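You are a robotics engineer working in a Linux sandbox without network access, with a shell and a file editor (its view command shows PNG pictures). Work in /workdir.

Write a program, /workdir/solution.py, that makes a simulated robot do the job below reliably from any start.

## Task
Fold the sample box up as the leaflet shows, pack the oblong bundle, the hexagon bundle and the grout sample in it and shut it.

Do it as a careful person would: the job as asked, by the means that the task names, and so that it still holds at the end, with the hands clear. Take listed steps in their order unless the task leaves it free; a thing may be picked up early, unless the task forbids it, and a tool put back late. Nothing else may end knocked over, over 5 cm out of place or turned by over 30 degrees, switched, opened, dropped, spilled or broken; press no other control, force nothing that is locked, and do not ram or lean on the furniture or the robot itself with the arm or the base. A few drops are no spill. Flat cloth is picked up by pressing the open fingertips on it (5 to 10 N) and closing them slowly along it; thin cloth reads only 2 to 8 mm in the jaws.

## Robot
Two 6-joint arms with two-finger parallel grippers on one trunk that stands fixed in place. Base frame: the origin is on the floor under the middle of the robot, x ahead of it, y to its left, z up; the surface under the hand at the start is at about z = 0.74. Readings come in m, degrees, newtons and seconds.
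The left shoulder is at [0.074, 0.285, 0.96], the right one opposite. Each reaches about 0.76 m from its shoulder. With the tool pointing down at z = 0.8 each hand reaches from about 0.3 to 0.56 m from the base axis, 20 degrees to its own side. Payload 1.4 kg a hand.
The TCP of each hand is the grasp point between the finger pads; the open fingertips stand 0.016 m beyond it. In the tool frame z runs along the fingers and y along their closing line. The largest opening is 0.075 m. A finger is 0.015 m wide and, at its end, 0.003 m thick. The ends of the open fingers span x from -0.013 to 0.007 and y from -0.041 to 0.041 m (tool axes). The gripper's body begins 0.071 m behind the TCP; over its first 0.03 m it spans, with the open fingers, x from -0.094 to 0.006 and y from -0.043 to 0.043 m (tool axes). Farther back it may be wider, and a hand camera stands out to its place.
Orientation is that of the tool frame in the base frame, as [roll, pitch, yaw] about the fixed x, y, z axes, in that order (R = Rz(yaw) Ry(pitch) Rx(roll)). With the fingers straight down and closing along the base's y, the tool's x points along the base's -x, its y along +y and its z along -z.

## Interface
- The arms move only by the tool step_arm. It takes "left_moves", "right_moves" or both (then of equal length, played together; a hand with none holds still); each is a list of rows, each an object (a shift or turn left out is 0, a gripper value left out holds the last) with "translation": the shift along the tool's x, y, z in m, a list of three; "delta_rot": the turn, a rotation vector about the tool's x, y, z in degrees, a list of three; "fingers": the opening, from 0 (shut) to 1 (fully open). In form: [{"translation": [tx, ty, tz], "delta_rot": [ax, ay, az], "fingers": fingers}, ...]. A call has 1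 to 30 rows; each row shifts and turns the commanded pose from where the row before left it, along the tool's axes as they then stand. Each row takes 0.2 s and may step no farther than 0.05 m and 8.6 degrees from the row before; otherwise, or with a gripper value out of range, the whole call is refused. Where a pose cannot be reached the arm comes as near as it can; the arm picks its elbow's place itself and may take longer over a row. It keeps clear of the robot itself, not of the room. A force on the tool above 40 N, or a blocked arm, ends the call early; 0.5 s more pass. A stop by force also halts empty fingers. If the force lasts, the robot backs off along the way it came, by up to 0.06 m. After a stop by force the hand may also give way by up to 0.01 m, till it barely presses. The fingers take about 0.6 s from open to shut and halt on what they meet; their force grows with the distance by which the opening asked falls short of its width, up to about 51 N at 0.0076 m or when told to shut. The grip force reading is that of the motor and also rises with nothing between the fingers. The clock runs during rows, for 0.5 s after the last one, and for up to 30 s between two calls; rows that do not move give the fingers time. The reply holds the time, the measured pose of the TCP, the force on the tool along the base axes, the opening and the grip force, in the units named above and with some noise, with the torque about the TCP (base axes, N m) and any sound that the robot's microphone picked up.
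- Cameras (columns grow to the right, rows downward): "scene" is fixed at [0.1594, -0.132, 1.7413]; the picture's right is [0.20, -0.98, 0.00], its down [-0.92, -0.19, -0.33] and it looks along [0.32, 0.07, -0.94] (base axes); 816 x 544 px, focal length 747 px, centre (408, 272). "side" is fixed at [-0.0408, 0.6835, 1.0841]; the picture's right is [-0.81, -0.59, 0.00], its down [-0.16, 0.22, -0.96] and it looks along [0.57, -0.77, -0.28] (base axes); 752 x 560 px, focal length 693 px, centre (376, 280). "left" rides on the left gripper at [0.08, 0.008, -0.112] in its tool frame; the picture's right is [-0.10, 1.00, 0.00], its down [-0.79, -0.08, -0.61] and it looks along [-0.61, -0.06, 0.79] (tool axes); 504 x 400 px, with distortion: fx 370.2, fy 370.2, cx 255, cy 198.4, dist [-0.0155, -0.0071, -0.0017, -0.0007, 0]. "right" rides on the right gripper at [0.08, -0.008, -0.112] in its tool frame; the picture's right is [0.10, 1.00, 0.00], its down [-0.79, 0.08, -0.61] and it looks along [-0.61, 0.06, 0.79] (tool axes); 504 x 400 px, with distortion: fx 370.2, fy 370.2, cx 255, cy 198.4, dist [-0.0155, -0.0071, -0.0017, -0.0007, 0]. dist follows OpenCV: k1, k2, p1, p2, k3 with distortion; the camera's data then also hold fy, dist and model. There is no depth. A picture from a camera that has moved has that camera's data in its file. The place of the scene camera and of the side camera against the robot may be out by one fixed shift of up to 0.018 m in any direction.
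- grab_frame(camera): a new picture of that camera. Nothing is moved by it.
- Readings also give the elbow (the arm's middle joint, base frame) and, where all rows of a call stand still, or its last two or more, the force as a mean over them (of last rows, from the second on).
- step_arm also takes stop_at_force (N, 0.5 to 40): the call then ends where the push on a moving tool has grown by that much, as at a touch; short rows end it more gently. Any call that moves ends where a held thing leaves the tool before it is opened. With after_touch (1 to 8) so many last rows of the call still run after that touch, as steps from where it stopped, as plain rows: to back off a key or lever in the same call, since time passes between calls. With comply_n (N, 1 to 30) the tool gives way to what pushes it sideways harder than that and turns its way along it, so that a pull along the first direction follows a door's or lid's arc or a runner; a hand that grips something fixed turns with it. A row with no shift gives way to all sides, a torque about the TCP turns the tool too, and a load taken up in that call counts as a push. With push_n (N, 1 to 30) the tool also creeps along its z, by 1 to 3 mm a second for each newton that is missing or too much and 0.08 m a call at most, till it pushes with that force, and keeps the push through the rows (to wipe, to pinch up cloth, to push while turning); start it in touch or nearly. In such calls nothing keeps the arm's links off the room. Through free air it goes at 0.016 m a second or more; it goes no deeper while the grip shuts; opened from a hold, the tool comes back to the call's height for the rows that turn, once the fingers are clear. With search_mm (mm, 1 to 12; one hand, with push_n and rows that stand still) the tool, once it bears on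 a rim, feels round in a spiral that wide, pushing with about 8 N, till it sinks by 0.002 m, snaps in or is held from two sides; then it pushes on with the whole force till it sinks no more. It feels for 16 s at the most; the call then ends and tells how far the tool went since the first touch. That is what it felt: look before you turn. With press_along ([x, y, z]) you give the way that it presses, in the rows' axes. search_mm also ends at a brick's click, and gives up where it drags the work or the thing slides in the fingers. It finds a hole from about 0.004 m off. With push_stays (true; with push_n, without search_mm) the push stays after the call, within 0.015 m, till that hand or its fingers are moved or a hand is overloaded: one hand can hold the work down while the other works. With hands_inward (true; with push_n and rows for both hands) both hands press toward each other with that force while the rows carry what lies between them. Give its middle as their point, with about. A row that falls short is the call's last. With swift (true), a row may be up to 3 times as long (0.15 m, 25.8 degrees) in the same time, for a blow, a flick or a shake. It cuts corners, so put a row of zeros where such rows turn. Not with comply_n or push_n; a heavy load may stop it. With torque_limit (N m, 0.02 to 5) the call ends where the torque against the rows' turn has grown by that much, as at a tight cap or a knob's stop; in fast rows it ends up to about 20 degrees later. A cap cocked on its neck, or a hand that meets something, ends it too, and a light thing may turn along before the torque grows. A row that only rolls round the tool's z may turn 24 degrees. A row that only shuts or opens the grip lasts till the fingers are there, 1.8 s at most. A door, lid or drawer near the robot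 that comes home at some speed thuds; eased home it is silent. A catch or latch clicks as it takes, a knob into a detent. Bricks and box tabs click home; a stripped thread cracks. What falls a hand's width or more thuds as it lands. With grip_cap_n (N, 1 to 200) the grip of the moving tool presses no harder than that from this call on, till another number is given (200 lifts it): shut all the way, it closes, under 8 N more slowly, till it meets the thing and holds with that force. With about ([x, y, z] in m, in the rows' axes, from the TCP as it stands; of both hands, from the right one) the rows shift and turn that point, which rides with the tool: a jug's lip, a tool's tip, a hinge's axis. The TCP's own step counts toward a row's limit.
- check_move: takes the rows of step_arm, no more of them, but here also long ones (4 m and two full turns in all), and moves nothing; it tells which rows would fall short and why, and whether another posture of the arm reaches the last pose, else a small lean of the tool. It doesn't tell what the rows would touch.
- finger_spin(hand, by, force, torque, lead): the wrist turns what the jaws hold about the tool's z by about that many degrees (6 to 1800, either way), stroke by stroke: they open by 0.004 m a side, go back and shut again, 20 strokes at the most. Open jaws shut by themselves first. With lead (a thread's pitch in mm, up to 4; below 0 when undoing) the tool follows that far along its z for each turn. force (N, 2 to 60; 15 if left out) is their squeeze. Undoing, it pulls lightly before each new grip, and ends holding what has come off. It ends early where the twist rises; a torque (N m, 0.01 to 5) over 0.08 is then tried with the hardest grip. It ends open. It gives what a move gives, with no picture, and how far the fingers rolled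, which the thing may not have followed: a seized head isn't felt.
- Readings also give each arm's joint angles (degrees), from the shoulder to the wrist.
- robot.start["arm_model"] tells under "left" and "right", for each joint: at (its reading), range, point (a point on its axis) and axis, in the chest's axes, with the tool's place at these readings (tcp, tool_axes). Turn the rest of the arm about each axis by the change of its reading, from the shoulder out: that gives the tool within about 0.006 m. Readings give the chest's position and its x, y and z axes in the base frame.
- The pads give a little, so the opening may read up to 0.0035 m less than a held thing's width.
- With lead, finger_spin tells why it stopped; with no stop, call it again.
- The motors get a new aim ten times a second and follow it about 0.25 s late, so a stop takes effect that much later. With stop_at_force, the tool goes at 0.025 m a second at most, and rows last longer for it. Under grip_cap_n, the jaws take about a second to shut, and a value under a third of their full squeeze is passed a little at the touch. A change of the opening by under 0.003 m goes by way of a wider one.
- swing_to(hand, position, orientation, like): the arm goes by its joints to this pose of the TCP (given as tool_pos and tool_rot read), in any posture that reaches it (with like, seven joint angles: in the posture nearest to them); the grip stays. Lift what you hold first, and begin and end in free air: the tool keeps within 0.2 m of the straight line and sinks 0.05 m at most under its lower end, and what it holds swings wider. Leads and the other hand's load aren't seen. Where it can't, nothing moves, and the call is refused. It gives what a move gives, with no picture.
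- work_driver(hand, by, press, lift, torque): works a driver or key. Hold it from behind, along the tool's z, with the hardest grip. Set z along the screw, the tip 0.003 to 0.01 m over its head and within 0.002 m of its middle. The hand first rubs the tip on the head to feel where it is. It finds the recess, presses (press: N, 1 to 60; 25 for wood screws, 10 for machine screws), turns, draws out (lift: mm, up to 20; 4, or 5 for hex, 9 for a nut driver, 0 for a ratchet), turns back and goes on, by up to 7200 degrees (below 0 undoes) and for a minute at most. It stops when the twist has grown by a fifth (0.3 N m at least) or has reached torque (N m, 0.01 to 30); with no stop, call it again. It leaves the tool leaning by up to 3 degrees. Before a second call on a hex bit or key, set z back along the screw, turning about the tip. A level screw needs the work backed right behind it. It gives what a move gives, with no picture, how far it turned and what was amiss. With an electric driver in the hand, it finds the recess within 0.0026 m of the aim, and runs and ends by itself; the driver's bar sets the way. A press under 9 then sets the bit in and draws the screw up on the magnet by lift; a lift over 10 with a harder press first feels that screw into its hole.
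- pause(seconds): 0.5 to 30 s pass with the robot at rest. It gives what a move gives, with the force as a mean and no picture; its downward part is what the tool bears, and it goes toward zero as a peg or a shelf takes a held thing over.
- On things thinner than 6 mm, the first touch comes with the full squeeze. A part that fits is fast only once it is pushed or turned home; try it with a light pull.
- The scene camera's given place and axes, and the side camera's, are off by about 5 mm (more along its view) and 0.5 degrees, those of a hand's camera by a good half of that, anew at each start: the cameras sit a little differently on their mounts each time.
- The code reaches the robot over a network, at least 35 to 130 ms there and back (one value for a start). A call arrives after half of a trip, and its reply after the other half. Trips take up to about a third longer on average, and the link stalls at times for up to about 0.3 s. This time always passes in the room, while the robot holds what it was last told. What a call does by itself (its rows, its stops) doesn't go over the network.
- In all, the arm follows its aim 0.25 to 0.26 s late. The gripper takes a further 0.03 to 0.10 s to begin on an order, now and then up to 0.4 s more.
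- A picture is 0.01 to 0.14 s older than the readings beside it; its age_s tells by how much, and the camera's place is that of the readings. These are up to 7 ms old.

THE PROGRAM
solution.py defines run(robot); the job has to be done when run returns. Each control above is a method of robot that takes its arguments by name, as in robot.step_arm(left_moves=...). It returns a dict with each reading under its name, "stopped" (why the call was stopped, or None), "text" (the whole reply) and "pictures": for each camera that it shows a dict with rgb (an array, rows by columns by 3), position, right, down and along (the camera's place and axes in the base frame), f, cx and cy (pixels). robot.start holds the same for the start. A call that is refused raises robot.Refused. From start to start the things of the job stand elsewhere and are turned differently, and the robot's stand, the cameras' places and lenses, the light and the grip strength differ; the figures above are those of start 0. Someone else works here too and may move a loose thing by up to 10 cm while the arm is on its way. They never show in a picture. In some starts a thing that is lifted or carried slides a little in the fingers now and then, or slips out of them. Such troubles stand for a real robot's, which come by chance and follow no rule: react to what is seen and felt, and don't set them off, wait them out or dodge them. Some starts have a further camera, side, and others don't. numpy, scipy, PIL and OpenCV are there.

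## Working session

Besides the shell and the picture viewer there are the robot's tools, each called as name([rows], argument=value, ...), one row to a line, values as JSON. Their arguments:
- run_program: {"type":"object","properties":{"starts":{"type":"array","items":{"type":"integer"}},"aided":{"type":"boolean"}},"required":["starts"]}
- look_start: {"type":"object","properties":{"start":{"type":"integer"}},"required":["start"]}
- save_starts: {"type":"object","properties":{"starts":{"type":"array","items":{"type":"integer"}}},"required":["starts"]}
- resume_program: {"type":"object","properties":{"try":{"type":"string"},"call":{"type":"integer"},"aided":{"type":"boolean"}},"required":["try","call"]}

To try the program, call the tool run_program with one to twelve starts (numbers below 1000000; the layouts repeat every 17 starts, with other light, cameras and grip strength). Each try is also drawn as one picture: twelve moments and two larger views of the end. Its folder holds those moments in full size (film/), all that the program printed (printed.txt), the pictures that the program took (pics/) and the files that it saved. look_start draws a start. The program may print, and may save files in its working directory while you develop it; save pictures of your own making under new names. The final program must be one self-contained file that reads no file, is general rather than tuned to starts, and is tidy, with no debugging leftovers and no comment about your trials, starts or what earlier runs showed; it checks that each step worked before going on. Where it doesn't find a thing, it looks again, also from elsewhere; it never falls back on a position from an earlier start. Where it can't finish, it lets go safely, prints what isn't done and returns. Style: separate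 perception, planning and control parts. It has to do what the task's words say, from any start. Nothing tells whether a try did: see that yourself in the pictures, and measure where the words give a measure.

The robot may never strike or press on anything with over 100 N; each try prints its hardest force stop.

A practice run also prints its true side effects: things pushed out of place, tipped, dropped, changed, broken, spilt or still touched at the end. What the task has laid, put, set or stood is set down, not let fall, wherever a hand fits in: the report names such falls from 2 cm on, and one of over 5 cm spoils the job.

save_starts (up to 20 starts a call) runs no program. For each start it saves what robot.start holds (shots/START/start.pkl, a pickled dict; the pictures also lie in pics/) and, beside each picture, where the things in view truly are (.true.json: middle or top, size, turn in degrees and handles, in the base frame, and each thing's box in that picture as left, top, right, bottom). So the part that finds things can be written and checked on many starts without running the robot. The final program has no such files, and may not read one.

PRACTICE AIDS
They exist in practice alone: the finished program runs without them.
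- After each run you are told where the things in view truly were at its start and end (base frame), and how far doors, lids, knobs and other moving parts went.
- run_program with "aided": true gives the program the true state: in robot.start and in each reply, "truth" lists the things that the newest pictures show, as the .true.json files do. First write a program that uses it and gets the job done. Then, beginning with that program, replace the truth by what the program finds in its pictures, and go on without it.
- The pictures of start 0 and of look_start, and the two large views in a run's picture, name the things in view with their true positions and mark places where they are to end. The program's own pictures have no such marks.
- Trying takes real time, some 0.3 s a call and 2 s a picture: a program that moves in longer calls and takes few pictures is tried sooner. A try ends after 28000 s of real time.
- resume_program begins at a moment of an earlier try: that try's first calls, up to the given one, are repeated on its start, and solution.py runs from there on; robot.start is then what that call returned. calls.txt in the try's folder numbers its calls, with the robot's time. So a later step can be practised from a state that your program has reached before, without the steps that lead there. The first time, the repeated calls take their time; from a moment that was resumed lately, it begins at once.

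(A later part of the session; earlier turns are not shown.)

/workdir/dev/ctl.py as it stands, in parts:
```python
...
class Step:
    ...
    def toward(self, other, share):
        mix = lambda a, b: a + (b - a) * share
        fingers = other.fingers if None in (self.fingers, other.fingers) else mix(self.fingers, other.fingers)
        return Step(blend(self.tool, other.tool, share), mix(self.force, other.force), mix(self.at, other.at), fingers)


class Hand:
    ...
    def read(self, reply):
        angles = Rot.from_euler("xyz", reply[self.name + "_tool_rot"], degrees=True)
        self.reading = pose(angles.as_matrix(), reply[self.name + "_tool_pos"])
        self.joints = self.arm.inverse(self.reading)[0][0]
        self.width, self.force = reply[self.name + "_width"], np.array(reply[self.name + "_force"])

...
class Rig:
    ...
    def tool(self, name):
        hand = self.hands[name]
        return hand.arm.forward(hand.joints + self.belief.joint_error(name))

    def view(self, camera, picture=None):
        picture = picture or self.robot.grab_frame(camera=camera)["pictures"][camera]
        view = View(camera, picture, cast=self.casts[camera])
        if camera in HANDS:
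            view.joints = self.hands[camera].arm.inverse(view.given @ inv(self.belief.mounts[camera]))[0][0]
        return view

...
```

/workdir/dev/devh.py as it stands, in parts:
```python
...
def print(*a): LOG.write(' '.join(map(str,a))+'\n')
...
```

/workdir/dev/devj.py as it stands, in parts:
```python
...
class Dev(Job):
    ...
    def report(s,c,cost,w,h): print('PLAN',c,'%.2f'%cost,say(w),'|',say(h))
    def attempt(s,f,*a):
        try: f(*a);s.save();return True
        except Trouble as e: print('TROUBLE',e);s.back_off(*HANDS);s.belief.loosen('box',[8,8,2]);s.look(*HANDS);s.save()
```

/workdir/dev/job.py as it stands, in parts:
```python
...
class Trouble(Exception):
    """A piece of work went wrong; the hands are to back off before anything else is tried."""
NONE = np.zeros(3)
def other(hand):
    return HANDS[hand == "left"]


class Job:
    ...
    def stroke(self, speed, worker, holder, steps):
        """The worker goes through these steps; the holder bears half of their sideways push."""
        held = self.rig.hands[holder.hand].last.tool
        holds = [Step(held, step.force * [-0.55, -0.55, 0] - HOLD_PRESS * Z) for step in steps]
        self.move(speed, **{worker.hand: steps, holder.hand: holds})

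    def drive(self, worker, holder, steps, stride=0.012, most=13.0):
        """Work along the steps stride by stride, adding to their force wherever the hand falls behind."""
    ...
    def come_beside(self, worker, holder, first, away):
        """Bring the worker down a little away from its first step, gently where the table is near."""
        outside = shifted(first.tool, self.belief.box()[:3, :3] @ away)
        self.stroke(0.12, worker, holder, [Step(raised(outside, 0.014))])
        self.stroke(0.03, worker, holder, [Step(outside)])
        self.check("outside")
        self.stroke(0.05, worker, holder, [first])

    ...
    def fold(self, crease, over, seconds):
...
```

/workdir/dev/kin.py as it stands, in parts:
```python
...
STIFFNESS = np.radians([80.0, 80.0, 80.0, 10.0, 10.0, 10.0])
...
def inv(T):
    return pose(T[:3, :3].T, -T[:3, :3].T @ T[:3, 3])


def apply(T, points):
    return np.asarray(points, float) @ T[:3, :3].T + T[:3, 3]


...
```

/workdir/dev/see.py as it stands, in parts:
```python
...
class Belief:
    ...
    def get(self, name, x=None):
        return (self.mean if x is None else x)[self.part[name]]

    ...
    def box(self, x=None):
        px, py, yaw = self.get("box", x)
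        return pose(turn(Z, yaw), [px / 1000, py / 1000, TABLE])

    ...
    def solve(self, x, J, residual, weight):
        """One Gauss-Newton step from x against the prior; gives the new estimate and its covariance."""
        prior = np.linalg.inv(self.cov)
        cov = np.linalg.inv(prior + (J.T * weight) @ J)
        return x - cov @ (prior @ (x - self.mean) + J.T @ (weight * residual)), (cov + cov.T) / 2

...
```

```bash
cd /workdir; cat dev/ctl.py dev/job.py dev/devh.py dev/devj.py dev/e12.py
```

```text
# ----------------------------------------------------------------------------- control

FRICTION_LAG = np.array([0.3, 0.8, 0.6, 0.6, 0.5, 0.5])


class Step:
    """A true pose for the tool, the force it is to exert there (at a point given in tool axes) and its opening."""

    def __init__(self, tool, force=(0, 0, 0), at=(0, 0, TIP), fingers=None):
        self.tool, self.force, self.at, self.fingers = tool, np.array(force, float), np.array(at, float), fingers

    def rows_to(self, other, speed):
        way = np.linalg.norm(other.tool[:3, 3] - self.tool[:3, 3])
        angle = np.linalg.norm(rotvec(self.tool[:3, :3].T @ other.tool[:3, :3]))
        way = max(way, 0 if None in (self.fingers, other.fingers) else abs(self.fingers - other.fingers) * OPEN / 2)
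        return max(way / (0.2 * speed), angle / min(8.0, 2.5 + 40 * speed), np.linalg.norm(other.force - self.force) / 5, 1)

    def toward(self, other, share):
        mix = lambda a, b: a + (b - a) * share
        fingers = other.fingers if None in (self.fingers, other.fingers) else mix(self.fingers, other.fingers)
        return Step(blend(self.tool, other.tool, share), mix(self.force, other.force), mix(self.at, other.at), fingers)


class Hand:
    """One arm: turns true poses into commands, making up for its joints' offsets, friction and softness."""

    def __init__(self, name, arm, reading):
        self.name, self.arm = name, arm
        self.read(reading)
        self.command, self.aimed, self.way = self.reading, self.joints, np.zeros(6)
        self.lag = np.array([-FRICTION_LAG, FRICTION_LAG])
        self.trim = np.zeros(6)
        self.last = None

    def read(self, reply):
        angles = Rot.from_euler("xyz", reply[self.name + "_tool_rot"], degrees=True)
        self.reading = pose(angles.as_matrix(), reply[self.name + "_tool_pos"])
        self.joints = self.arm.inverse(self.reading)[0][0]
        self.width, self.force = reply[self.name + "_width"], np.array(reply[self.name + "_force"])

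    def load(self, joints, step):
        """The joints' deflection (degrees) that exerts the step's force."""
        points, axes = self.arm.axes(joints)
        return np.cross(axes, apply(step.tool, step.at) - points) @ step.force / STIFFNESS

    def row(self, step, error):
        true = self.arm.inverse(step.tool)[0][0]
        joints = true - error
        change = joints - self.aimed
        self.way = np.clip(self.way + change / 0.15, -1, 1)
        self.trim *= np.exp(-np.abs(change) / 3)
        self.aimed, self.last = joints, step
        lead = self.lag[0] + (self.lag[1] - self.lag[0]) * (self.way + 1) / 2
        limits = self.arm.range
        goal = np.clip(joints + lead + self.trim + self.load(true, step), limits[:, 0] + 0.3, limits[:, 1] - 0.3)
        return self.arm.forward(goal)


class Rig:
    """The robot with what it believes: moves both arms along true poses and takes pictures."""

    def __init__(self, robot):
        self.robot, start = robot, robot.start
        chest = pose(np.array(start["chest axes"]).T, start["chest position"])
        self.hands = {h: Hand(h, Arm(start["arm_model"][h], chest), start) for h in HANDS}
        self.casts = {name: View(name, picture).cast() for name, picture in start["pictures"].items()}
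        mounts = {h: inv(self.hands[h].reading) @ View(h, start["pictures"][h]).given for h in HANDS}
        self.belief = Belief({h: self.hands[h].arm for h in HANDS}, mounts)
        self.heard = ""

    def tool(self, name):
        hand = self.hands[name]
        return hand.arm.forward(hand.joints + self.belief.joint_error(name))

    def view(self, camera, picture=None):
        picture = picture or self.robot.grab_frame(camera=camera)["pictures"][camera]
        view = View(camera, picture, cast=self.casts[camera])
        if camera in HANDS:
            view.joints = self.hands[camera].arm.inverse(view.given @ inv(self.belief.mounts[camera]))[0][0]
        return view

    def _fill(self, ways, speed):
        """Steps at the rows' pace, blended between the given ones; a shorter way waits at its end."""
        before = {name: self.hands[name].last or Step(self.tool(name)) for name in ways}
        steps = {name: [] for name in ways}
        for k in range(max(map(len, ways.values()))):
            after = {name: way[min(k, len(way) - 1)] for name, way in ways.items()}
            count = int(np.ceil(max(before[name].rows_to(after[name], speed) for name in ways) - 1e-6))
            for name in ways:
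                steps[name] += [before[name].toward(after[name], (i + 1) / count) for i in range(count)]
            before = after
        return steps

    def move(self, speed=0.15, options=None, **ways):
        """Move one hand or both through their steps. Tells whether the move ran to its end."""
        steps = self._fill({name: [s if isinstance(s, Step) else Step(s) for s in (way if isinstance(way, list) else [way])]
                            for name, way in ways.items()}, speed)
        goals, before = {}, {name: self.hands[name].joints for name in steps}
        for name, way in steps.items():
            hand, error = self.hands[name], self.belief.joint_error(name)
            goals[name] = [(hand.row(step, error), step.fingers) for step in way]
        done = self._send(goals, options or {})
        for name in steps:
            self.belief.arm_moved(name, float(np.exp(-np.abs(self.hands[name].joints - before[name]).max() / 40)))
        return done

    def _send(self, goals, options):
        rows = {name: [] for name in goals}
        for goal in zip(*goals.values()):
            deltas = [inv(self.hands[name].command) @ T for name, (T, _) in zip(goals, goal)]
            parts = int(max(max(np.linalg.norm(D[:3, 3]) / 0.049, np.linalg.norm(rotvec(D[:3, :3])) / 8.5) for D in deltas)) + 1
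            for name, (T, fingers) in zip(goals, goal):
                hand = self.hands[name]
                origin = hand.command
                for i in range(parts):
                    target = blend(origin, T, (i + 1) / parts)
                    D, hand.command = inv(hand.command) @ target, target
                    rows[name].append({"translation": D[:3, 3].tolist(), "delta_rot": rotvec(D[:3, :3]).tolist()})
                    if fingers is not None:
                        rows[name][-1]["fingers"] = float(fingers)
        for first in range(0, len(next(iter(rows.values()))), 30):
            reply = self.robot.step_arm(**{n + "_moves": r[first:first + 30] for n, r in rows.items()}, **options)
            self.note(reply)
            if reply["stopped"] or "out of reach" in reply["text"]:
                for name in goals:
                    self.forget_command(name)
                return False
        return True

    def wait(self, seconds):
        self.note(self.robot.pause(seconds=seconds))

    def note(self, reply):
        self.heard += str(reply.get("sound", ""))
        for hand in self.hands.values():
            hand.read(reply)

    def forget_command(self, name):
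        hand = self.hands[name]
        hand.command, hand.aimed, hand.way, hand.last = hand.reading, hand.joints, np.zeros(6), None
        hand.trim = np.zeros(6)

    def learn_friction(self, name):
        """After a free move: what each joint still lacks tells its friction in the direction it came from."""
        hand = self.hands[name]
        lack = np.clip(hand.aimed - hand.joints + hand.trim, -0.6, 0.6)
        hand.lag += 0.3 * lack * np.array([hand.way < -0.99, hand.way > 0.99])
        hand.trim -= 0.3 * lack * (np.abs(hand.way) > 0.99)

    def miss(self, name, point=(0, 0, TIP)):
        return apply(self.hands[name].last.tool, point) - apply(self.tool(name), point)

    def settle(self, *names, within=0.0015, tries=3):
        """Nudge the joints that rest off their aim until the fingertips are where they were sent."""
        for _ in range(tries):
            goals = {}
            for name in names:
                if np.linalg.norm(self.miss(name)) > within:
                    hand, error = self.hands[name], self.belief.joint_error(name)
                    hand.row(hand.last, error)
                    lack = hand.aimed - hand.joints
                    lack = np.clip(lack, -1, 1) * (np.abs(lack) > 0.08)
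                    same = np.sign(lack) * hand.way > 0.5
                    hand.trim += np.where(same, lack, 0.3 * lack)
                    hand.way = np.where(same | (lack == 0), hand.way, np.clip(hand.way + 1.4 * np.sign(lack), -1, 1))
                    goals[name] = [(hand.row(hand.last, error), None)]
            if not goals:
                return
            self._send(goals, {})


# ----------------------------------------------------------------------------- the job

class Trouble(Exception):
    """A piece of work went wrong; the hands are to back off before anything else is tried."""


NONE = np.zeros(3)


def other(hand):
    return HANDS[hand == "left"]


class Job:
    def __init__(self, robot):
        self.rig = Rig(robot)
        self.belief, self.random = self.rig.belief, np.random.default_rng(1)
        self.eye = np.array(robot.start["pictures"]["scene"]["position"])
        self.things, self.table, self.leaflet = {}, None, None

    def scene(self):
        return Scene(self.belief.arms, self.eye, self.table, self.leaflet, dict(self.things), self.belief.box(),
                     self.belief.angles())

    # -- moving

    def step(self, tool, force=NONE, width=None, at=(0, 0, TIP)):
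        """A step given in the box frame."""
        box = self.belief.box()
        return Step(box @ tool, box[:3, :3] @ force, at, None if width is None else width / OPEN)

    def move(self, speed, options=None, **ways):
        if not self.rig.move(speed, options, **ways):
            raise Trouble("a move was stopped")

    def travel(self, widths, **goals):
        """Take the hands through free air to these poses in the base frame, with these openings."""
        now = {h: self.rig.tool(h) for h in HANDS}
        ways = plan_travel(self.scene(), now, goals, {h: widths.get(h, self.rig.hands[h].width) for h in HANDS}, self.random)
        if ways is None:
            raise Trouble("no free way")
        self.move(0.22, **{h: [Step(T, fingers=widths[h] / OPEN if h in widths else None) for T in way]
                           for h, way in ways.items()})
        for hand in goals:
            self.rig.learn_friction(hand)

    def go_alone(self, option, width, target):
        """One hand goes to where its work begins; the other gets out of the way and watches."""
        idle, box = other(option.hand), self.belief.box()
        watch = plan_watch(self.scene(), idle, self.belief.mount(idle), apply(box, target), self.rig.tool(idle), option.balls)
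        if watch is None:
            raise Trouble("no place for the idle hand")
        self.travel({option.hand: width}, **{option.hand: box @ option.keys[0], idle: watch})
        self.look(idle, option.hand)

    def back_off(self, *hands):
        """Ease off and rise straight up."""
        ways = {}
        for hand in hands:
            tool = self.rig.tool(hand)
            ways[hand] = [Step(tool), Step(raised(tool, max(0.02, TABLE + HOVER - apply(tool, [0, 0, TIP])[2])))]
        self.rig.move(0.12, **ways)

    # -- folding

    def lift(self, crease, seconds):
        """Stand across the crease, nip the flat panel's cut edge and roll it up, so that a finger fits under it."""
        fold, option = FOLDS[crease], plan_lift(self.scene(), crease)
        self.report("lift " + crease, 0, option, None)
        if option is None:
            raise Trouble("no way to lift the " + crease)
        hand, level = option.hand, turn(np.cross(fold.outward, Z), 3) @ option.keys[1][:3, :3]
        inner = np.array([0, -np.sign(level[:, 1] @ fold.outward) * OPEN / 2, TIP])

        def stand(roll, width, press=0.0, up=0.0, asked=None, spread=0.0):
            tool = straddling(level, fold.outward, option.made_of + up * Z, roll, width)
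            return self.step(tool, -press * Z, asked, inner * [1, width / OPEN * (1 - 2 * spread), 1])

        self.go_alone(option, OPEN, fold.edge)
        self.move(0.12, **{hand: stand(-3, OPEN, up=0.012)})
        self.look(hand)
        self.rig.move(0.12, **{hand: stand(-3, OPEN, up=0.012)})
        self.rig.settle(hand)
        self.move(0.03, **{hand: [stand(-3, OPEN, up=-0.003), stand(-3, OPEN, LIFT_PRESS, spread=0.2)]})
        self.check("down")
        self.move(0.03, {"grip_cap_n": 12}, **{hand: [stand(-3, 0.069, LIFT_PRESS, asked=0.048, spread=0.2)] * 6})
        self.check("nipped")
        self.move(0.1, **{hand: stand(fold.roll, 0.066, LIFT_PRESS)})
        self.check("rolled")
        if seconds:
            self.rig.wait(seconds)
            self.check("held")
        self.move(0.1, {"grip_cap_n": 200}, **{hand: [stand(fold.roll, 0.066, 10, asked=OPEN), stand(fold.roll, OPEN),
                                                       stand(10, OPEN, up=0.07)]})
        self.belief.loosen("box", [4, 4, 1])
        self.look(hand, other(hand))

    def start_up(self, crease):
        """Lift a flat panel till its edge stays high enough."""
        for tries in range(4, -1, -1):
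            if FOLDS[crease].corner(self.belief.angles(), 0.0)[2] > 0.0115:
                return
            if not tries:
                raise Trouble("the " + crease + " did not come up")
            self.lift(crease, 3)

    def take_hold(self, worker, holder):
        box = self.belief.box()
        self.travel({h: 0.0 for h in HANDS}, **{option.hand: box @ option.keys[0] for option in (worker, holder)})
        self.look(worker.hand, holder.hand)
        down = holder.keys[1]
        self.move(0.12, **{holder.hand: self.step(raised(down, 0.012)), worker.hand: self.step(worker.keys[0])})
        self.move(0.04, **{holder.hand: [self.step(raised(down, -0.003)), self.step(down, -HOLD_PRESS * Z)]})

    def stroke(self, speed, worker, holder, steps):
        """The worker goes through these steps; the holder bears half of their sideways push."""
        held = self.rig.hands[holder.hand].last.tool
        holds = [Step(held, step.force * [-0.55, -0.55, 0] - HOLD_PRESS * Z) for step in steps]
        self.move(speed, **{worker.hand: steps, holder.hand: holds})

    def drive(self, worker, holder, steps, stride=0.012, most=13.0):
        """Work along the steps stride by stride, adding to their force wherever the hand falls behind."""
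        hand, arm = worker.hand, self.belief.arms[worker.hand]
        points = np.array([apply(step.tool, step.at) for step in steps])
        moves = np.diff(points, axis=0)
        way = np.r_[0, np.cumsum(np.linalg.norm(moves, axis=1) + 1e-5)]
        goal, lag, extra = 0.0, 0.0, 0.0
        for _ in range(int(2.5 * way[-1] / stride) + 6):
            goal = min(max(goal + stride - max(lag, 0), goal), way[-1])
            i = min(np.searchsorted(way, goal, "right") - 1, len(moves) - 1)
            step = steps[i].toward(steps[i + 1], (goal - way[i]) / (way[i + 1] - way[i]))
            push, ahead = unit(steps[i + 1].force + 1e-9), unit(moves[i] + 1e-9)
            step.force = step.force + extra * push
            if np.linalg.norm(step.force) > most:
                raise Trouble("the card does not give")
            self.stroke(0.06, worker, holder, [step])
            lag = self.rig.miss(hand, step.at) @ ahead
            self.trace(goal, way[-1], lag, step, hand)
            if goal == way[-1] and lag < 0.004:
                break
            give = (arm.strained(step.tool[None], push)[0, :3, 3] - step.tool[:3, 3]) @ push
            extra = max(extra + 0.6 * (lag - np.clip(lag, -0.002, 0.002)) / max(give, 0.002), -np.linalg.norm(steps[i + 1].force))
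        return step

    def come_beside(self, worker, holder, first, away):
        """Bring the worker down a little away from its first step, gently where the table is near."""
        outside = shifted(first.tool, self.belief.box()[:3, :3] @ away)
        self.stroke(0.12, worker, holder, [Step(raised(outside, 0.014))])
        self.stroke(0.03, worker, holder, [Step(outside)])
        self.check("outside")
        self.stroke(0.05, worker, holder, [first])

    def sweep(self, fold, worker, holder, states, seconds, back_to):
        """Push the panel through these states, keep it there a while, and ease it back."""
        axes, place, rest = worker.keys[1][None, :3, :3], np.array([worker.made_of]), states[0][fold.crease]
        steps = [self.step(tool_poses(axes, fold.tips(axes, state, place))[0], fold.push(state, rest, fold.ramp(axes)[0]))
                 for state in states]
        self.come_beside(worker, holder, steps[0], -0.014 * fold.normal(states[0]) if fold.upright else 0.01 * fold.outward)
        last = self.drive(worker, holder, steps, 0.018 if fold.upright else 0.012)
        self.check("over")
        if seconds:
            self.rig.wait(seconds)
        eased = range(len(states) - 2, back_to - 1, -1)
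        self.stroke(0.08, worker, holder, [Step(steps[i].tool, unit(steps[i].force + 1e-9) * np.linalg.norm(last.force) *
                                                0.8 * (i - back_to) / len(eased)) for i in eased])

    def let_go(self, worker, holder):
        self.back_off(worker.hand, holder.hand)
        self.belief.loosen("box", [3, 3, 1])
        self.look(worker.hand, holder.hand)

    def fold(self, crease, over, seconds):
        fold = FOLDS[crease]
        if not fold.upright:
            self.start_up(crease)
        start = self.belief.angle(crease)
        states = lambda count: [{**self.belief.angles(), crease: x} for x in np.linspace(start, over, count)]
        cost, worker, holder = plan_fold(self.scene(), crease, states(5))
        self.report(crease, cost, worker, holder)
        if worker is None:
            raise Trouble("no way to reach the " + crease)
        self.take_hold(worker, holder)
        count = int((over - start) / 9) + 2
        self.sweep(fold, worker, holder, states(count), seconds,
                   max(0, int((0.56 * over - 14 - start) / (over - start) * (count - 1))))
        self.let_go(worker, holder)

    def roll_front(self):
        """Raise the front wall over the ears, and nip the inner wall down against it till its tabs click."""
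        self.start_up("front")
        cost, worker, holder = plan_roll(self.scene())
        self.report("roll", cost, worker, holder)
        if worker is None:
            raise Trouble("no way to reach the front wall")
        self.take_hold(worker, holder)
        level, place = worker.made_of
        lead = np.sign(level[1, 1])
        steps = [self.step(tools[0], force, width, (0, lead * width / 2, TIP))
                 for tools, width, force, _ in roll_stations(level[None], np.array([place]), self.belief.angles())]
        self.come_beside(worker, holder, steps[0], -0.012 * Y)
        self.drive(worker, holder, steps[:-8], 0.018)
        self.check("raised")
        self.stroke(0.08, worker, holder, [steps[-8]])
        self.check("opened")
        for k in range(-8, -1):
            self.drive(worker, holder, [steps[k], steps[k + 1]], 0.012)
            self.check("tuck")
        last = self.rig.hands[worker.hand].last
        self.stroke(0.08, worker, holder, [Step(last.tool, last.force, last.at, 0.0)] * 3)
        self.check("squeezed")
        self.stroke(0.08, worker, holder, [Step(last.tool, NONE, last.at, 0.4)] * 3)
        self.check("open")
        self.let_go(worker, holder)

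import pickle, time
np.set_printoptions(precision=1,suppress=True,linewidth=200)
LOG=open('log.txt','w',buffering=1)
def print(*a): LOG.write(' '.join(map(str,a))+'\n')
TN={'front wall':'front','wall top':'top','inner wall':'inner','back wall':'back','lid flap':'flap','lid':'lid'}
for a,b in(('left','near'),('right','far')): TN.update({a+' side':b,a+' front ear':b+' front ear',a+' back ear':b+' back ear',a+' lid wing':b+' wing'})
CALLS=open('calls.pkl','wb')
class Spy:
    """dev wrapper: counts calls, keeps truth and a record"""
    def __init__(s,robot):
        s.robot=robot;s.start=robot.start;s.Refused=robot.Refused;s.n=0;s.T={};s.fresh={};s.r=robot.start;s.note(robot.start);s.rig=None;s.pics=0
    def note(s,r):
        s.fresh={}
        for t in r.get('truth') or []:
            n=t['name'].replace('sample box ','');s.T[TN.get(n,n)]=t;s.fresh[TN.get(n,n)]=t
    def __getattr__(s,k):
        def f(**kw):
            r=getattr(s.robot,k)(**kw);s.n+=1
            if r.get('pictures'): s.note(r)
            if 'time_s' in r: s.r=r;pickle.dump((s.n,k,kw,{a:b for a,b in r.items() if a not in('pictures','text')}),CALLS);CALLS.flush()
            known=('time_s','tool_pos','tool_rot','force','torque','width','joint','elbow','chest','taken','stops so far')
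            extra=[l for l in r['text'].split('\n') if not any(k in l.split(':')[0] for k in known)]
            if extra or r['stopped']: print('  >>',s.n,r['stopped'],extra)
            return r
        return f
def status(rig,tag='',*hands):
    B=inv(rig.belief.box())
    for h in hands or HANDS:
        H=rig.hands[h]
        if H.last is None: continue
        print(f"{rig.robot.n} t={rig.robot.r['time_s']} {tag} {h[0]} tip",1000*apply(B@rig.tool(h),[0,0,TIP]),'miss',1000*B[:3,:3]@rig.miss(h),'dq',H.aimed-H.joints,'F',B[:3,:3]@H.force,'w %.1f'%(1000*H.width))
def overlay(belief,view,hidden=None):
    im=view.rgb.copy();o=Outline(belief,view,belief.mean,hidden)
    for p,r in zip(o.pixels,o.rim): cv2.circle(im,tuple(np.round(p).astype(int).tolist()),0,(255,0,0) if r else (0,255,0),-1)
    return im
def record(rig,view,before,ok,hidden=None):
    spy=rig.robot;b=rig.belief
    pickle.dump(dict(view={k:v for k,v in view.__dict__.items() if k in('name','joints','rgb','given','f','centre','focal','dist','size')},before=before,after=(b.mean,b.cov),truth=spy.fresh,hands={h:(H.joints,H.width,H.way) for h,H in rig.hands.items()},mounts=b.mounts),open(f'v{spy.n:03d}_{view.name}.pkl','wb'))
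    cv2.imwrite(f'o{spy.n:03d}_{view.name}.jpg',overlay(b,view,hidden)[...,::-1],[cv2.IMWRITE_JPEG_QUALITY,92])
    t=spy.fresh.get('sample box')
    ang=' '.join(f"{''.join(w[0] for w in c.split()) if ' ' in c else c}={b.angle(c):.0f}"+(f"/{spy.fresh[c]['now']:.0f}" if c in spy.fresh else '') for c in CREASES if abs(b.angle(c))>1.5 or abs(spy.fresh.get(c,{}).get('now',0))>1.5)
    print(spy.n,'LOOK',view.name,'ok' if ok else 'NO',b.get('box'),(t['centre'][:2],t['yaw'],t['tilt']) if t else '',ang)
def look(rig,*cams,cheat=True):
    for c in cams:
        v=rig.view(c);b=rig.belief
        if cheat:
            for k,t in rig.robot.fresh.items():
                if k in CREASES: b.reset(k,t['now'],0.3)
        before=(b.mean.copy(),b.cov.copy());ok=fit_box(b,v);record(rig,v,before,ok)
def lean(az,tilt):
    a,t=np.radians(az),np.radians(tilt)
    return np.array([-np.cos(a)*np.sin(t),-np.sin(a)*np.sin(t),-np.cos(t)])
def tipat(rig,p,along,xh,tip=(0,0,TIP)):
    B=rig.belief.box();R=B[:3,:3]@aim(along,xh)
    return pose(R,apply(B,p)-R@tip)
def begin(robot):
    rig=Rig(Spy(robot));b=rig.belief
    v=rig.view('scene',robot.start['pictures']['scene'])
    at,sc=find_blank(b,v);print('blank',at,sc);b.reset('box',at,[15,15,2]);print(fit_box(b,v),b.get('box'))
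    for h in HANDS:
        v=rig.view(h,robot.start['pictures'][h]);print('fingers',fit_fingers(b,v,OPEN),b.get(h+' mount'));before=(b.mean.copy(),b.cov.copy());record(rig,v,before,fit_box(b,v))
    return rig

def tips(rig,h):
    T=inv(rig.belief.box())@rig.tool(h);w=rig.hands[h].width
    print('     tips',1000*apply(T,[0,w/2,TIP]),1000*apply(T,[0,-w/2,TIP]),'roll %.1f pitch %.1f'%tuple(np.degrees(np.arcsin(T[2,[1,0]]))),'err',rig.belief.joint_error(h),'grip',rig.robot.r[h+'_finger_force'])
def close(rig,h,*more):
    b=rig.belief;b.loosen(h+' play',0.5);b.loosen('box',[1,1,.3]);look(rig,h,*more);tips(rig,h)

def say(o):
    if o is None: return '-'
    R=o.keys[1][:3,:3];return f"{o.hand[0]} c={o.cost:.2f} at={np.round(np.array(o.made_of[1] if isinstance(o.made_of,tuple) else o.made_of)*1000)} tilt={tilt_of(R):.0f} az={np.degrees(np.arctan2(-R[1,2],-R[0,2])):.0f} x={np.degrees(np.arctan2(R[1,0],R[0,0])):.0f}"
import os,glob
class Dev(Job):
    def __init__(s,robot,resume=None):
        spy=Spy(robot)
        if resume:
            d=pickle.load(open(glob.glob('/workdir/runs/'+resume+'.pkl')[0],'rb'));spy.start=d['start']
        Job.__init__(s,spy);s.spy=spy
        if resume:
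            s.belief.mean,s.belief.cov=d['belief'];spy.n,spy.T=d['spy'];s.__dict__.update(d['job'])
            for h,H in s.rig.hands.items():
                H.__dict__.update(d['hands'][h]);H.read(robot.start)
                if H.last is not None: H.last=Step(**H.last)
        else: s.begin()
    def save(s):
        hands={h:{k:(v.__dict__ if k=='last' and v is not None else v) for k,v in H.__dict__.items() if k!='arm'} for h,H in s.rig.hands.items()}
        pickle.dump(dict(start=s.spy.start,belief=(s.belief.mean,s.belief.cov),spy=(s.spy.n,s.spy.T),hands=hands,job={k:getattr(s,k) for k in('things','table','leaflet')}),open(f'ck{s.spy.n}.pkl','wb'));print('CKPT',s.spy.n)
    def begin(s):
        rig,b=s.rig,s.belief;V=[rig.view(c,s.spy.start['pictures'][c]) for c in('scene','left','right')]
        at,sc=find_blank(b,V[0]);b.reset('box',at,[15,15,2]);fit_box(b,V[0])
        for v in V[1:]: fit_fingers(b,v,OPEN);fit_box(b,v)
        s.table,s.leaflet=find_site(b,V)[:2];s.cheat_things()
    def cheat_things(s): s.things={k:pose(turn(Z,s.spy.T[k]['yaw']),s.spy.T[k]['centre']) for k in ITEMS if k in s.spy.T}
    def look(s,*c): look(s.rig,*c);s.cheat_things()
    def check(s,tag):
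        T={}
        for h in HANDS: s.rig.view(h);T.update(s.spy.fresh)
        t=T.get('sample box',{});print('  CHECK',tag,t.get('centre'),t.get('yaw'),' '.join(f"{k}={t['now']:.0f}" for k,t in T.items() if k in CREASES and abs(t['now'])>1.5),*(f'{h[0]}: w={1000*s.rig.hands[h].width:.1f} miss={1000*s.belief.box()[:3,:3].T@s.rig.miss(h)} Fz={s.rig.hands[h].force[2]}' for h in HANDS if s.rig.hands[h].last and s.rig.tool(h)[2,3]<TABLE+.1))
    def trace(s,goal,end,lag,step,h): R=s.belief.box()[:3,:3].T;print(f'      {s.spy.n} {goal*1000:.0f}/{end*1000:.0f} lag {lag*1000:.1f} FF',R@step.force,'miss',1000*R@s.rig.miss(h,step.at),'F',R@s.rig.hands[h].force,'hold',1000*R@s.rig.miss(other(h)),'w %.1f'%(1000*s.rig.hands[h].width))
    def report(s,c,cost,w,h): print('PLAN',c,'%.2f'%cost,say(w),'|',say(h))
    def attempt(s,f,*a):
        try: f(*a);s.save();return True
        except Trouble as e: print('TROUBLE',e);s.back_off(*HANDS);s.belief.loosen('box',[8,8,2]);s.look(*HANDS);s.save()
def run(robot):
    j=Dev(robot)
    for c in ('near','far'):
        j.attempt(j.fold,c,139,9) or j.attempt(j.fold,c,139,9)
    for c in ('near front ear','far front ear','near back ear','far back ear'):
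        for k in range(2):
            if j.belief.angle(c.split()[0])>60 and j.belief.angle(c)<80: j.attempt(j.fold,c,150,2)
    print('BEFORE ROLL',j.spy.n)
    if min(j.belief.angle(c) for c in('near front ear','far front ear'))>70:
        j.attempt(j.start_up,'front');j.attempt(j.roll_front)
```

```bash
cd /workdir; sed -n 178,218p dev/plan.py; cat dev/kin.py
```

```text
                    best = min(best, (cost + penalty, worker, holder), key=lambda pair: pair[0])
    return best


# ----------------------------------------------------------------------------- planning: folds

HOVER, HOLD_PRESS, LIFT_PRESS = 0.085, 15.0, 23.0
_up = np.arange(0, 60, 1.5)
_thick = 2.3 + 0.16 * _up + 0.21 * np.maximum(_up - 28, 0)
SHUT_FINGERS = np.vstack([np.column_stack([x, side * y, -_up]) for side in (-1, 1)
                          for x, y in ((6.3 + 0.04 * _up, _thick), (-6 - 0.78 * _up, 2.3 + 0.06 * _up))]) / 1000
LEANS = orientations((0, 8, 16, 24, 32, 40))
HOLDS = orientations((0, 12, 24, 36, 45), 12)


def tilt_of(axes):
    return np.degrees(np.arccos(np.clip(-axes[..., 2, 2], -1, 1)))


def leading(axes, way, up):
    """The point of the shut fingers, so far above their lowest, that lies farthest along this way."""
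    points = np.einsum("nij,mj->nmi", axes, SHUT_FINGERS)
    height = points[..., 2] - points[..., 2].min(1, keepdims=True)
    pick = np.where(np.abs(height - up) < 0.0016, points @ way, -1).argmax(1)
    return points[np.arange(len(axes)), pick]


class Fold:
    """A panel that is pushed round from its outer face, near a place on its free edge."""

    def __init__(self, crease, panel, edge, outward, places, depth=0.014, roll=29):
        self.crease, self.panel, self.places, self.depth, self.roll = crease, panel, places, depth, roll
        self.edge, self.outward = np.array([*edge, 0.0]), np.array([*outward, 0.0])
        self.upright, self.along = panel.endswith(" ear"), np.abs(np.cross(self.outward, Z))
        self.family = [n for n, carried in zip(PANELS, EDGES.carried_by[crease]) if carried]

    def corner(self, angles, place):
        return apply(panel_frames(angles)[self.panel], self.edge + np.multiply.outer(place, self.along))

    def at_edge(self, axes, angles, place, depth):
        """Fingertip places that bring the fingers' side against the edge, with their end this far below it."""
import copy

import numpy as np
import cv2
from scipy.spatial.transform import Rotation as Rot

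X, Y, Z = np.eye(3)
HANDS = ("left", "right")
STIFFNESS = np.radians([80.0, 80.0, 80.0, 10.0, 10.0, 10.0])


def unit(v):
    v = np.asarray(v, float)
    return v / np.linalg.norm(v, axis=-1, keepdims=True)


def turn(axis, degrees):
    return cv2.Rodrigues(unit(axis) * np.radians(degrees))[0]


def pose(R=np.eye(3), p=(0, 0, 0)):
    T = np.eye(4)
    T[:3, :3], T[:3, 3] = R, p
    return T


def inv(T):
    return pose(T[:3, :3].T, -T[:3, :3].T @ T[:3, 3])


def apply(T, points):
    return np.asarray(points, float) @ T[:3, :3].T + T[:3, 3]


def about(point, axis, degrees):
    R = turn(axis, degrees)
    return pose(R, np.asarray(point, float) - R @ point)


def shifted(T, by):
    return pose(T[:3, :3], T[:3, 3] + by)


def rotvec(R):
    return np.degrees(Rot.from_matrix(R).as_rotvec())


def aim(along, x_hint):
    """Tool axes with the fingers along one direction and x nearest to another."""
    z = unit(along)
    y = unit(np.cross(z, x_hint))
    return np.stack([np.cross(y, z), y, z], 1)


def blend(A, B, s):
    w = Rot.from_matrix(A[:3, :3].T @ B[:3, :3]).as_rotvec()
    return pose(A[:3, :3] @ cv2.Rodrigues(w * s)[0], A[:3, 3] * (1 - s) + B[:3, 3] * s)


def wrap(degrees):
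    return (np.asarray(degrees) + 180.0) % 360.0 - 180.0


class Arm:
    """Closed-form kinematics: base yaw, three parallel pitch joints, wrist yaw and roll."""

    def __init__(self, model, chest):
        used = [0, 1, 3, 4, 5, 6]
        self.at = np.array(model["at"])[used]
        self.range = np.array(model["range"])[used]
        self.point = apply(chest, model["point"])[used]
        self.axis = unit(np.array(model["axis"])[used] @ chest[:3, :3].T)
        self.tool = chest @ pose(Rot.from_matrix(np.array(model["tool_axes"]).T).as_matrix(), model["tcp"])
        p, a = self.point, self.axis
        wrist = p[5] + a[5] * ((p[4] - p[5]) @ a[5])
        self.wrist_in_tool = apply(inv(self.tool), wrist)
        out = np.cross(a[1], Z)
        self.heading = np.arctan2(out[1], out[0])
        flat = lambda v: complex(v @ out, v @ Z)
        self.shoulder = flat(p[1] - p[0])
        self.upper, self.fore, self.neck = flat(p[2] - p[1]), flat(p[3] - p[2]), flat(wrist - p[3])
        self.neck_axis, self.crook = flat(a[4]), 0.06j / (0.245 + 0.06j) * 1.1
        self.wrist_at = self._wrist_angles(self.tool[None, :3, :3], a[1][None], a[4][None])

    def _wrist_angles(self, R, normal, neck_axis):
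        roll_axis = R[:, :, 2] * np.sign(self.axis[5] @ self.tool[:3, 2])
        yaw = np.arctan2((np.cross(normal, roll_axis) * neck_axis).sum(1), (normal * roll_axis).sum(1))
        roll = np.arctan2((np.cross(neck_axis, R[:, :, 0]) * roll_axis).sum(1), (neck_axis * R[:, :, 0]).sum(1))
        return np.degrees(np.stack([yaw, roll], 1))

    def forward(self, q):
        T = np.eye(4)
        for point, axis, change in zip(self.point, self.axis, q - self.at):
            T = T @ about(point, axis, change)
        return T @ self.tool

    def inverse(self, poses):
        """Joint angles, margin to the joints' ends (degrees) and skeleton for many tool poses."""
        poses = np.asarray(poses).reshape(-1, 4, 4)
        R = poses[:, :3, :3]
        wrist = poses[:, :3, 3] + R @ self.wrist_in_tool
        d = wrist - self.point[0]
        heading = np.arctan2(d[:, 1], d[:, 0])
        out = np.stack([np.cos(heading), np.sin(heading), 0 * heading], 1)
        normal = np.cross(Z, out)
        side = np.sign(np.cross(self.axis[1], self.tool[:3, 2]) @ self.axis[4])
        neck_axis = side * unit(np.cross(normal, R[:, :, 2]) + 1e-12)
        neck_turn = ((neck_axis * out).sum(1) + 1j * neck_axis[:, 2]) / self.neck_axis
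        neck_turn /= np.abs(neck_turn)
        goal = np.hypot(d[:, 0], d[:, 1]) + 1j * d[:, 2] - self.neck * neck_turn - self.shoulder
        a, b, c = abs(self.upper), abs(self.fore), np.abs(goal)
        cos = (a * a + c * c - b * b) / (2 * a * c)
        upper = a * goal / c * np.exp(1j * np.arccos(np.clip(cos, -1, 1)))
        pitch = -np.degrees(np.angle([upper / self.upper, (goal - upper) / self.fore, neck_turn]))
        sign = np.sign(self.axis[1:4] @ self.axis[1])
        change = np.column_stack([np.degrees(heading - self.heading) * np.sign(self.axis[0, 2]),
                                  pitch[0], (pitch[1] - pitch[0]) * sign[1], (pitch[2] - pitch[1]) * sign[2],
                                  self._wrist_angles(R, normal, neck_axis) - self.wrist_at])
        middle = self.range.mean(1)
        q = middle + wrap(self.at + change - middle)
        margin = np.minimum(q - self.range[:, 0], self.range[:, 1] - q).min(1)
        margin = np.minimum(margin, (a + b - 0.004 - c) * 600)
        lift = lambda w: self.point[0] + w.real[:, None] * out + w.imag[:, None] * Z
        shoulder = np.full(len(R), self.shoulder)
        crook = upper + (goal - upper) * self.crook
        skeleton = np.stack([lift(shoulder), lift(shoulder + upper), lift(shoulder + crook), lift(shoulder + goal),
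                             wrist, wrist - 0.06 * neck_axis], 1)
        return q, margin, skeleton

    def axes(self, q):
        """A point on each joint's axis and its direction, at these joint angles."""
        T, points, axes = np.eye(4), [], []
        for point, axis, change in zip(self.point, self.axis, q - self.at):
            points.append(apply(T, point))
            axes.append(T[:3, :3] @ axis)
            T = T @ about(point, axis, change)
        return np.array(points), np.array(axes)

    def strained(self, tools, force):
        """The poses to command so that the soft joints exert this force at these poses."""
        shoulder, elbow, _, neck, wrist, motor = self.inverse(tools)[2].transpose(1, 0, 2)
        normal = unit(np.cross(Z, wrist - self.point[0]))
        joints = [(self.point[0] + 0 * wrist, Z + 0 * wrist), (shoulder, normal), (elbow, normal), (neck, normal),
                  (wrist, unit(wrist - motor)), (wrist, tools[:, :3, 2])]
        out = tools.copy()
        for (point, axis), stiffness in list(zip(joints, STIFFNESS))[::-1]:
            give = np.radians(np.cross(axis, tools[:, :3, 3] - point) @ force / stiffness)
            R = Rot.from_rotvec(axis * give[:, None]).as_matrix()
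            out[:, :3, :3] = R @ out[:, :3, :3]
            out[:, :3, 3] = point + np.einsum("nij,nj->ni", R, out[:, :3, 3] - point)
        return out
```

```bash
cd /workdir; ls start0/pics; ls runs/021_start8 | head -30; ls runs/021_start8/film; ls shots | head -3
```

```text
000_left.json
000_left.png
000_right.json
000_right.png
000_scene.json
000_scene.png
000_side.json
000_side.png
calls.pkl
calls.txt
ck166.pkl
ck193.pkl
ck219.pkl
ck240.pkl
ck267.pkl
ck292.pkl
ck338.pkl
ck412.pkl
ck72.pkl
film
film.png
log.txt
o002_right.jpg
o003_left.jpg
o005_left.jpg
o022_left.jpg
o023_right.jpg
o025_right.jpg
o026_left.jpg
o028_left.jpg
o044_left.jpg
o045_right.jpg
o047_right.jpg
o048_left.jpg
o071_right.jpg
o072_left.jpg
o074_right.jpg
o075_left.jpg
00_0s.png
01_29s.png
02_53s.png
03_81s.png
04_110s.png
05_138s.png
06_167s.png
07_214s.png
08_268s.png
09_341s.png
10_425s.png
11_503s.png
0
1
10
```

View /workdir/runs/021_start8/film.png

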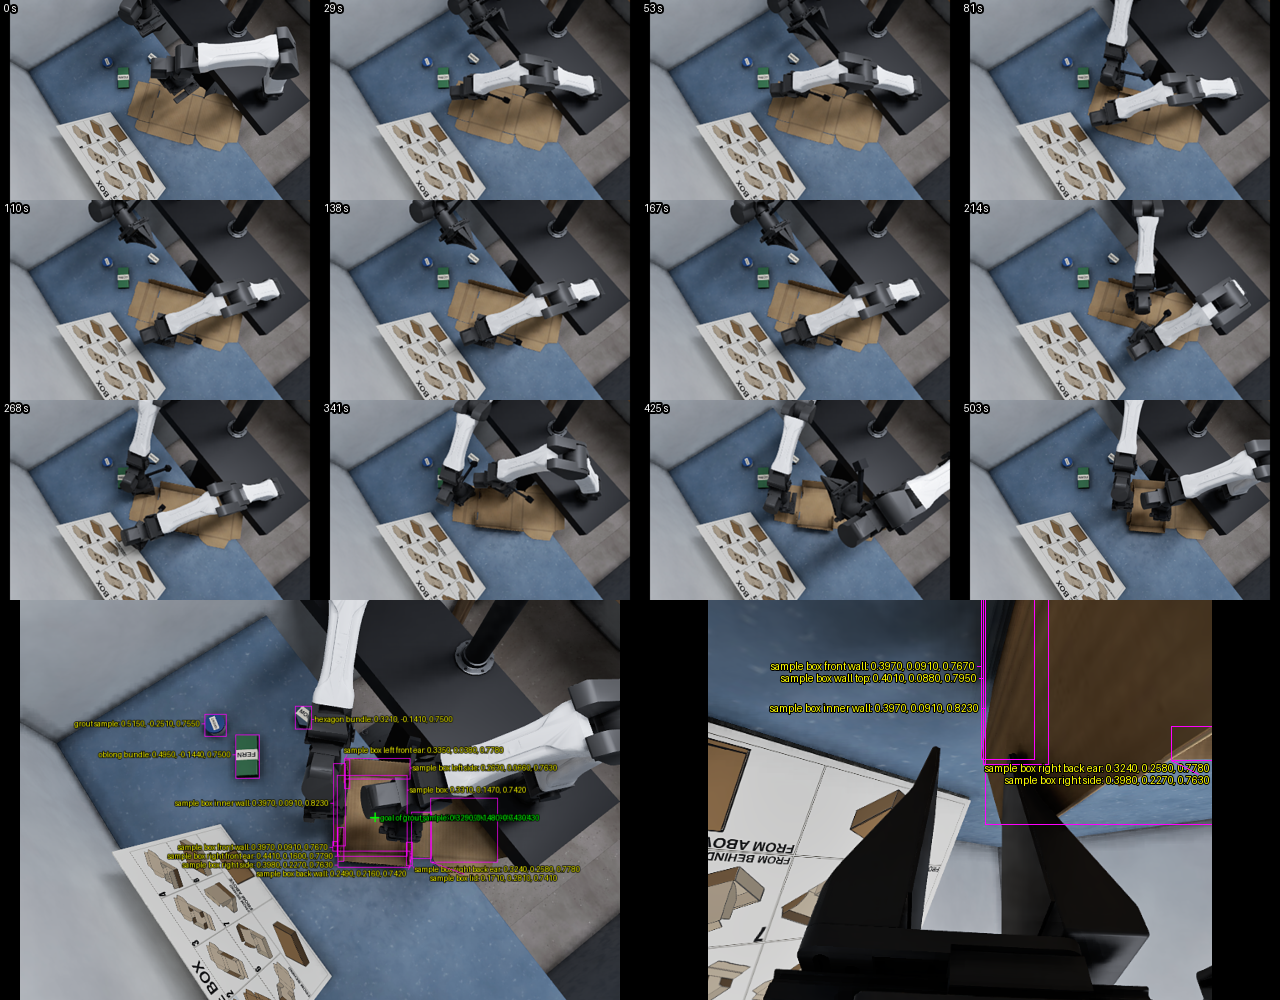

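View /workdir/start0/pics/000_side.png

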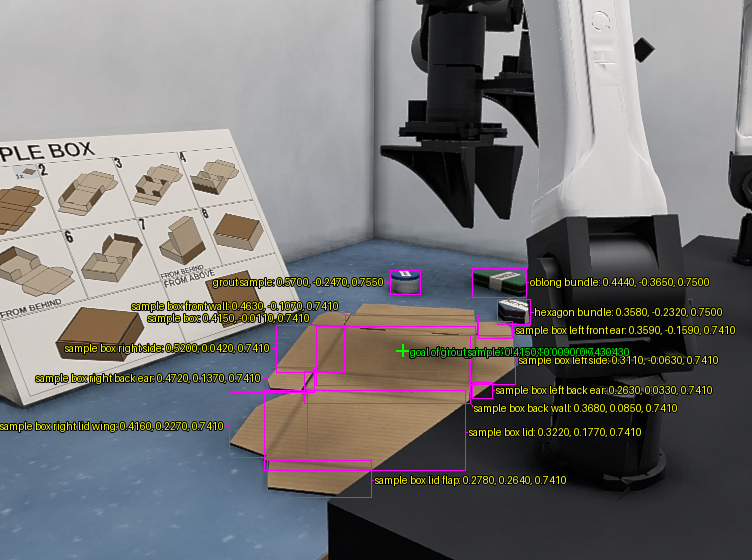

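```bash
cd /workdir; python3 - <<'E'
import re
s=open('dev/job.py').read()
a=s.index("    def drive(");b=s.index("    def come_beside(")
s=s[:a]+'''    def drive(self, worker, holder, steps, stride=0.012, most=13.0, extra=NONE):
        """Work along the steps stride by stride, adding to their force whatever keeps the hand on its way."""
        hand = worker.hand
        points = np.array([apply(step.tool, step.at) for step in steps])
        moves = np.diff(points, axis=0)
        way = np.r_[0, np.cumsum(np.linalg.norm(moves, axis=1) + 1e-5)]
        goal, off, stays = 0.0, 0.0, 0
        for _ in range(int(2.5 * way[-1] / stride) + 6):
            goal = min(goal + max(stride - 1.5 * max(off - 0.003, 0), 0), way[-1])
            i = min(np.searchsorted(way, goal, "right") - 1, len(moves) - 1)
            step = steps[i].toward(steps[i + 1], (goal - way[i]) / (way[i + 1] - way[i]))
            step.force = step.force + extra
            if np.linalg.norm(step.force) > most:
                raise Trouble("the card does not give")
            self.stroke(0.06, worker, holder, [step])
            miss = self.rig.miss(hand, step.at)
            off, stays = np.linalg.norm(miss), stays + (goal == way[-1])
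            self.trace(goal, way[-1], off, step, hand)
            if stays and off < 0.002 + 0.001 * stays:
                break
            extra = extra + 0.7 * self.rig.hands[hand].force_for(miss * max(1 - 0.0015 / off, 0))
        return step, extra

'''+s[b:]
s=s.replace("last = self.drive(worker, holder, steps, 0.018 if fold.upright else 0.012)","last, _ = self.drive(worker, holder, steps, 0.012)")
open('dev/job.py','w').write(s)
s=open('dev/ctl.py').read()
s=s.replace('''    def row(self, step, error):''','''    def force_for(self, shift):
        """The force that would bend the arm so far at the last step's point."""
        points, axes = self.arm.axes(self.joints)
        levers = np.cross(axes, apply(self.last.tool, self.last.at) - points)
        return np.linalg.solve(levers.T / np.degrees(STIFFNESS) @ levers + 0.0003 * np.eye(3), shift)

    def row(self, step, error):''')
open('dev/ctl.py','w').write(s)
s=open('dev/devj.py').read()
a=s.index("    def trace(");b=s.index("    def report(")
s=s[:a]+'''    watch=()
    def trace(s,goal,end,lag,step,h):
        if not s.watch: return
        R=s.belief.box()[:3,:3].T;n=s.spy.n;T={}
        for c in (h,other(h)):
            if all(k in T for k in s.watch): break
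            s.rig.view(c);T.update(s.spy.fresh)
        I=lambda v:' '.join('%.0f'%x for x in v)
        print(f'   {n} {goal*1000:.0f}/{end*1000:.0f} at',I(1000*apply(inv(s.belief.box())@s.rig.tool(h),step.at)),'FF',R@step.force,'miss',I(1000*R@s.rig.miss(h,step.at)),'w%.0f'%(1000*s.rig.hands[h].width),'|',I(T.get(k,{}).get('now',np.nan) for k in s.watch))
'''+s[b:]
open('dev/devj.py','w').write(s)
E
grep -n STIFFNESS dev/kin.py | head -2
cat > dev/e13.py <<'E'
def run(robot):
    j=Dev(robot,'021_start0/ck101')
    for c in ('near front ear','far front ear','near back ear','far back ear'):
        j.watch=(c.split()[0],c)
        j.attempt(j.fold,c,150,2)
E
cat dev/mk.sh; dev/mk.sh e13.py; tail -3 runs/021_start0/calls.txt; sed -n 100,103p runs/021_start0/calls.txt | cut -c1-150
```

```text
9:STIFFNESS = np.radians([80.0, 80.0, 80.0, 10.0, 10.0, 10.0])
146:        for (point, axis), stiffness in list(zip(joints, STIFFNESS))[::-1]:
#!/bin/bash
cd /workdir/dev; cat kin.py model.py shape.py see.py place.py plan.py ctl.py job.py devh.py devj.py "$@" > ../solution.py; python3 -m py_compile ../solution.py
279 370.4 s step_arm
280 370.5 s grab_frame
281 371.9 s grab_frame
100 140.1 s grab_frame
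101 141.6 s grab_frame
102 147.8 s step_arm
103 147.8 s grab_frame
```

resume_program(try="021_start0", call=101, aided=true)

```text
start 0: the program ran to its end; ended at 209 s after 47 calls; force stops 1, the hardest at 42 N; side effects: none; picture: runs/022_start0/film.png
truly, at the start (base frame, m): sample box middle [0.415, -0.011, 0.741], turned 27.0 degrees; oblong bundle middle [0.444, -0.365, 0.75], turned -12.0 degrees; sample box inside top [0.415, -0.009, 0.743], turned 27.0 degrees; hexagon bundle middle [0.358, -0.232, 0.75], turned 76.0 degrees; grout sample middle [0.57, -0.247, 0.755], turned -47.0 degrees; sample box left back ear middle [0.263, 0.033, 0.741], turned to 0.0 degrees (shut 90.0, open 0.0); sample box back wall middle [0.368, 0.085, 0.741], turned to -0.0 degrees (shut 90.0, open 0.0); sample box left lid wing middle [0.225, 0.132, 0.741], turned to 0.0 degrees (shut 90.0, open 0.0); sample box left side middle [0.311, -0.063, 0.741], turned to 0.0 degrees (shut 90.0, open 0.0); sample box lid middle [0.322, 0.177, 0.741], turned to -0.0 degrees (shut 90.0, open 0.0); sample box left front ear middle [0.359, -0.159, 0.741], turned to -0.0 degrees (shut 90.0, open 0.0); sample box right back ear middle [0.472, 0.137, 0.741], turned to 0.0 degrees (shut 90.0, open 0.0); sample box lid flap middle [0.278, 0.264, 0.741], turned to 0.0 degrees (shut 90.0, open 0.0); sample box right lid wing middle [0.416, 0.227, 0.741], turned to 0.0 degrees (shut 90.0, open 0.0); sample box front wall middle [0.463, -0.107, 0.741], turned to -0.0 degrees (shut 90.0, open 0.0); sample box right side middle [0.52, 0.042, 0.741], turned to 0.0 degrees (shut 90.0, open 0.0)
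truly, at the end (base frame, m): sample box middle [0.43, -0.001, 0.741], turned 32.0 degrees; oblong bundle middle [0.444, -0.365, 0.75], turned -12.0 degrees; sample box inside top [0.429, 0.001, 0.743], turned 32.0 degrees; hexagon bundle middle [0.358, -0.232, 0.75], turned 76.0 degrees; grout sample middle [0.57, -0.247, 0.755], turned -47.0 degrees; sample box right back ear middle [0.473, 0.152, 0.741], turned to 0.0 degrees (shut 90.0, open 0.0); sample box back wall middle [0.374, 0.09, 0.742], turned to 0.0 degrees (shut 90.0, open 0.0); sample box left back ear middle [0.276, 0.028, 0.749], turned to 0.1 degrees (shut 90.0, open 0.0); sample box left side middle [0.332, -0.062, 0.749], turned to 16.4 degrees (shut 90.0, open 0.0); sample box right lid wing middle [0.409, 0.236, 0.742], turned to 0.0 degrees (shut 90.0, open 0.0); sample box right side middle [0.53, 0.061, 0.742], turned to -0.0 degrees (shut 90.0, open 0.0); sample box lid middle [0.32, 0.177, 0.742], turned to -0.1 degrees (shut 90.0, open 0.0); sample box left lid wing middle [0.227, 0.123, 0.742], turned to 0.0 degrees (shut 90.0, open 0.0); sample box front wall middle [0.487, -0.092, 0.742], turned to 0.2 degrees (shut 90.0, open 0.0); sample box left front ear middle [0.389, -0.153, 0.749], turned to -0.0 degrees (shut 90.0, open 0.0); sample box wall top middle [0.502, -0.116, 0.742], turned to -0.0 degrees (shut 90.0, open 0.0)
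truly, parts that move: sample box left back ear turns from 90 (shut) to 0 (open) degrees: 0 at the start, 0 to 0.1 on the way, 0.1 at the end; sample box back wall turns from 90 (shut) to 0 (open) degrees: -0 at the start, -0 to 0.2 on the way, 0 at the end; sample box left lid wing turns from 90 (shut) to 0 (open) degrees: 0 at the start, 0 to 0 on the way, 0 at the end; sample box left side turns from 90 (shut) to 0 (open) degrees: 0 at the start, 0 to 39.5 on the way, 16.4 at the end; sample box lid turns from 90 (shut) to 0 (open) degrees: -0 at the start, -0.1 to 0.1 on the way, -0.1 at the end; sample box left front ear turns from 90 (shut) to 0 (open) degrees: -0 at the start, -0 to -0 on the way, -0 at the end; sample box right back ear turns from 90 (shut) to 0 (open) degrees: 0 at the start, -0.1 to 0.6 on the way, 0 at the end; sample box lid flap turns from 90 (shut) to 0 (open) degrees: 0 at the start, 0 to 0 on the way, 0 at the end
```

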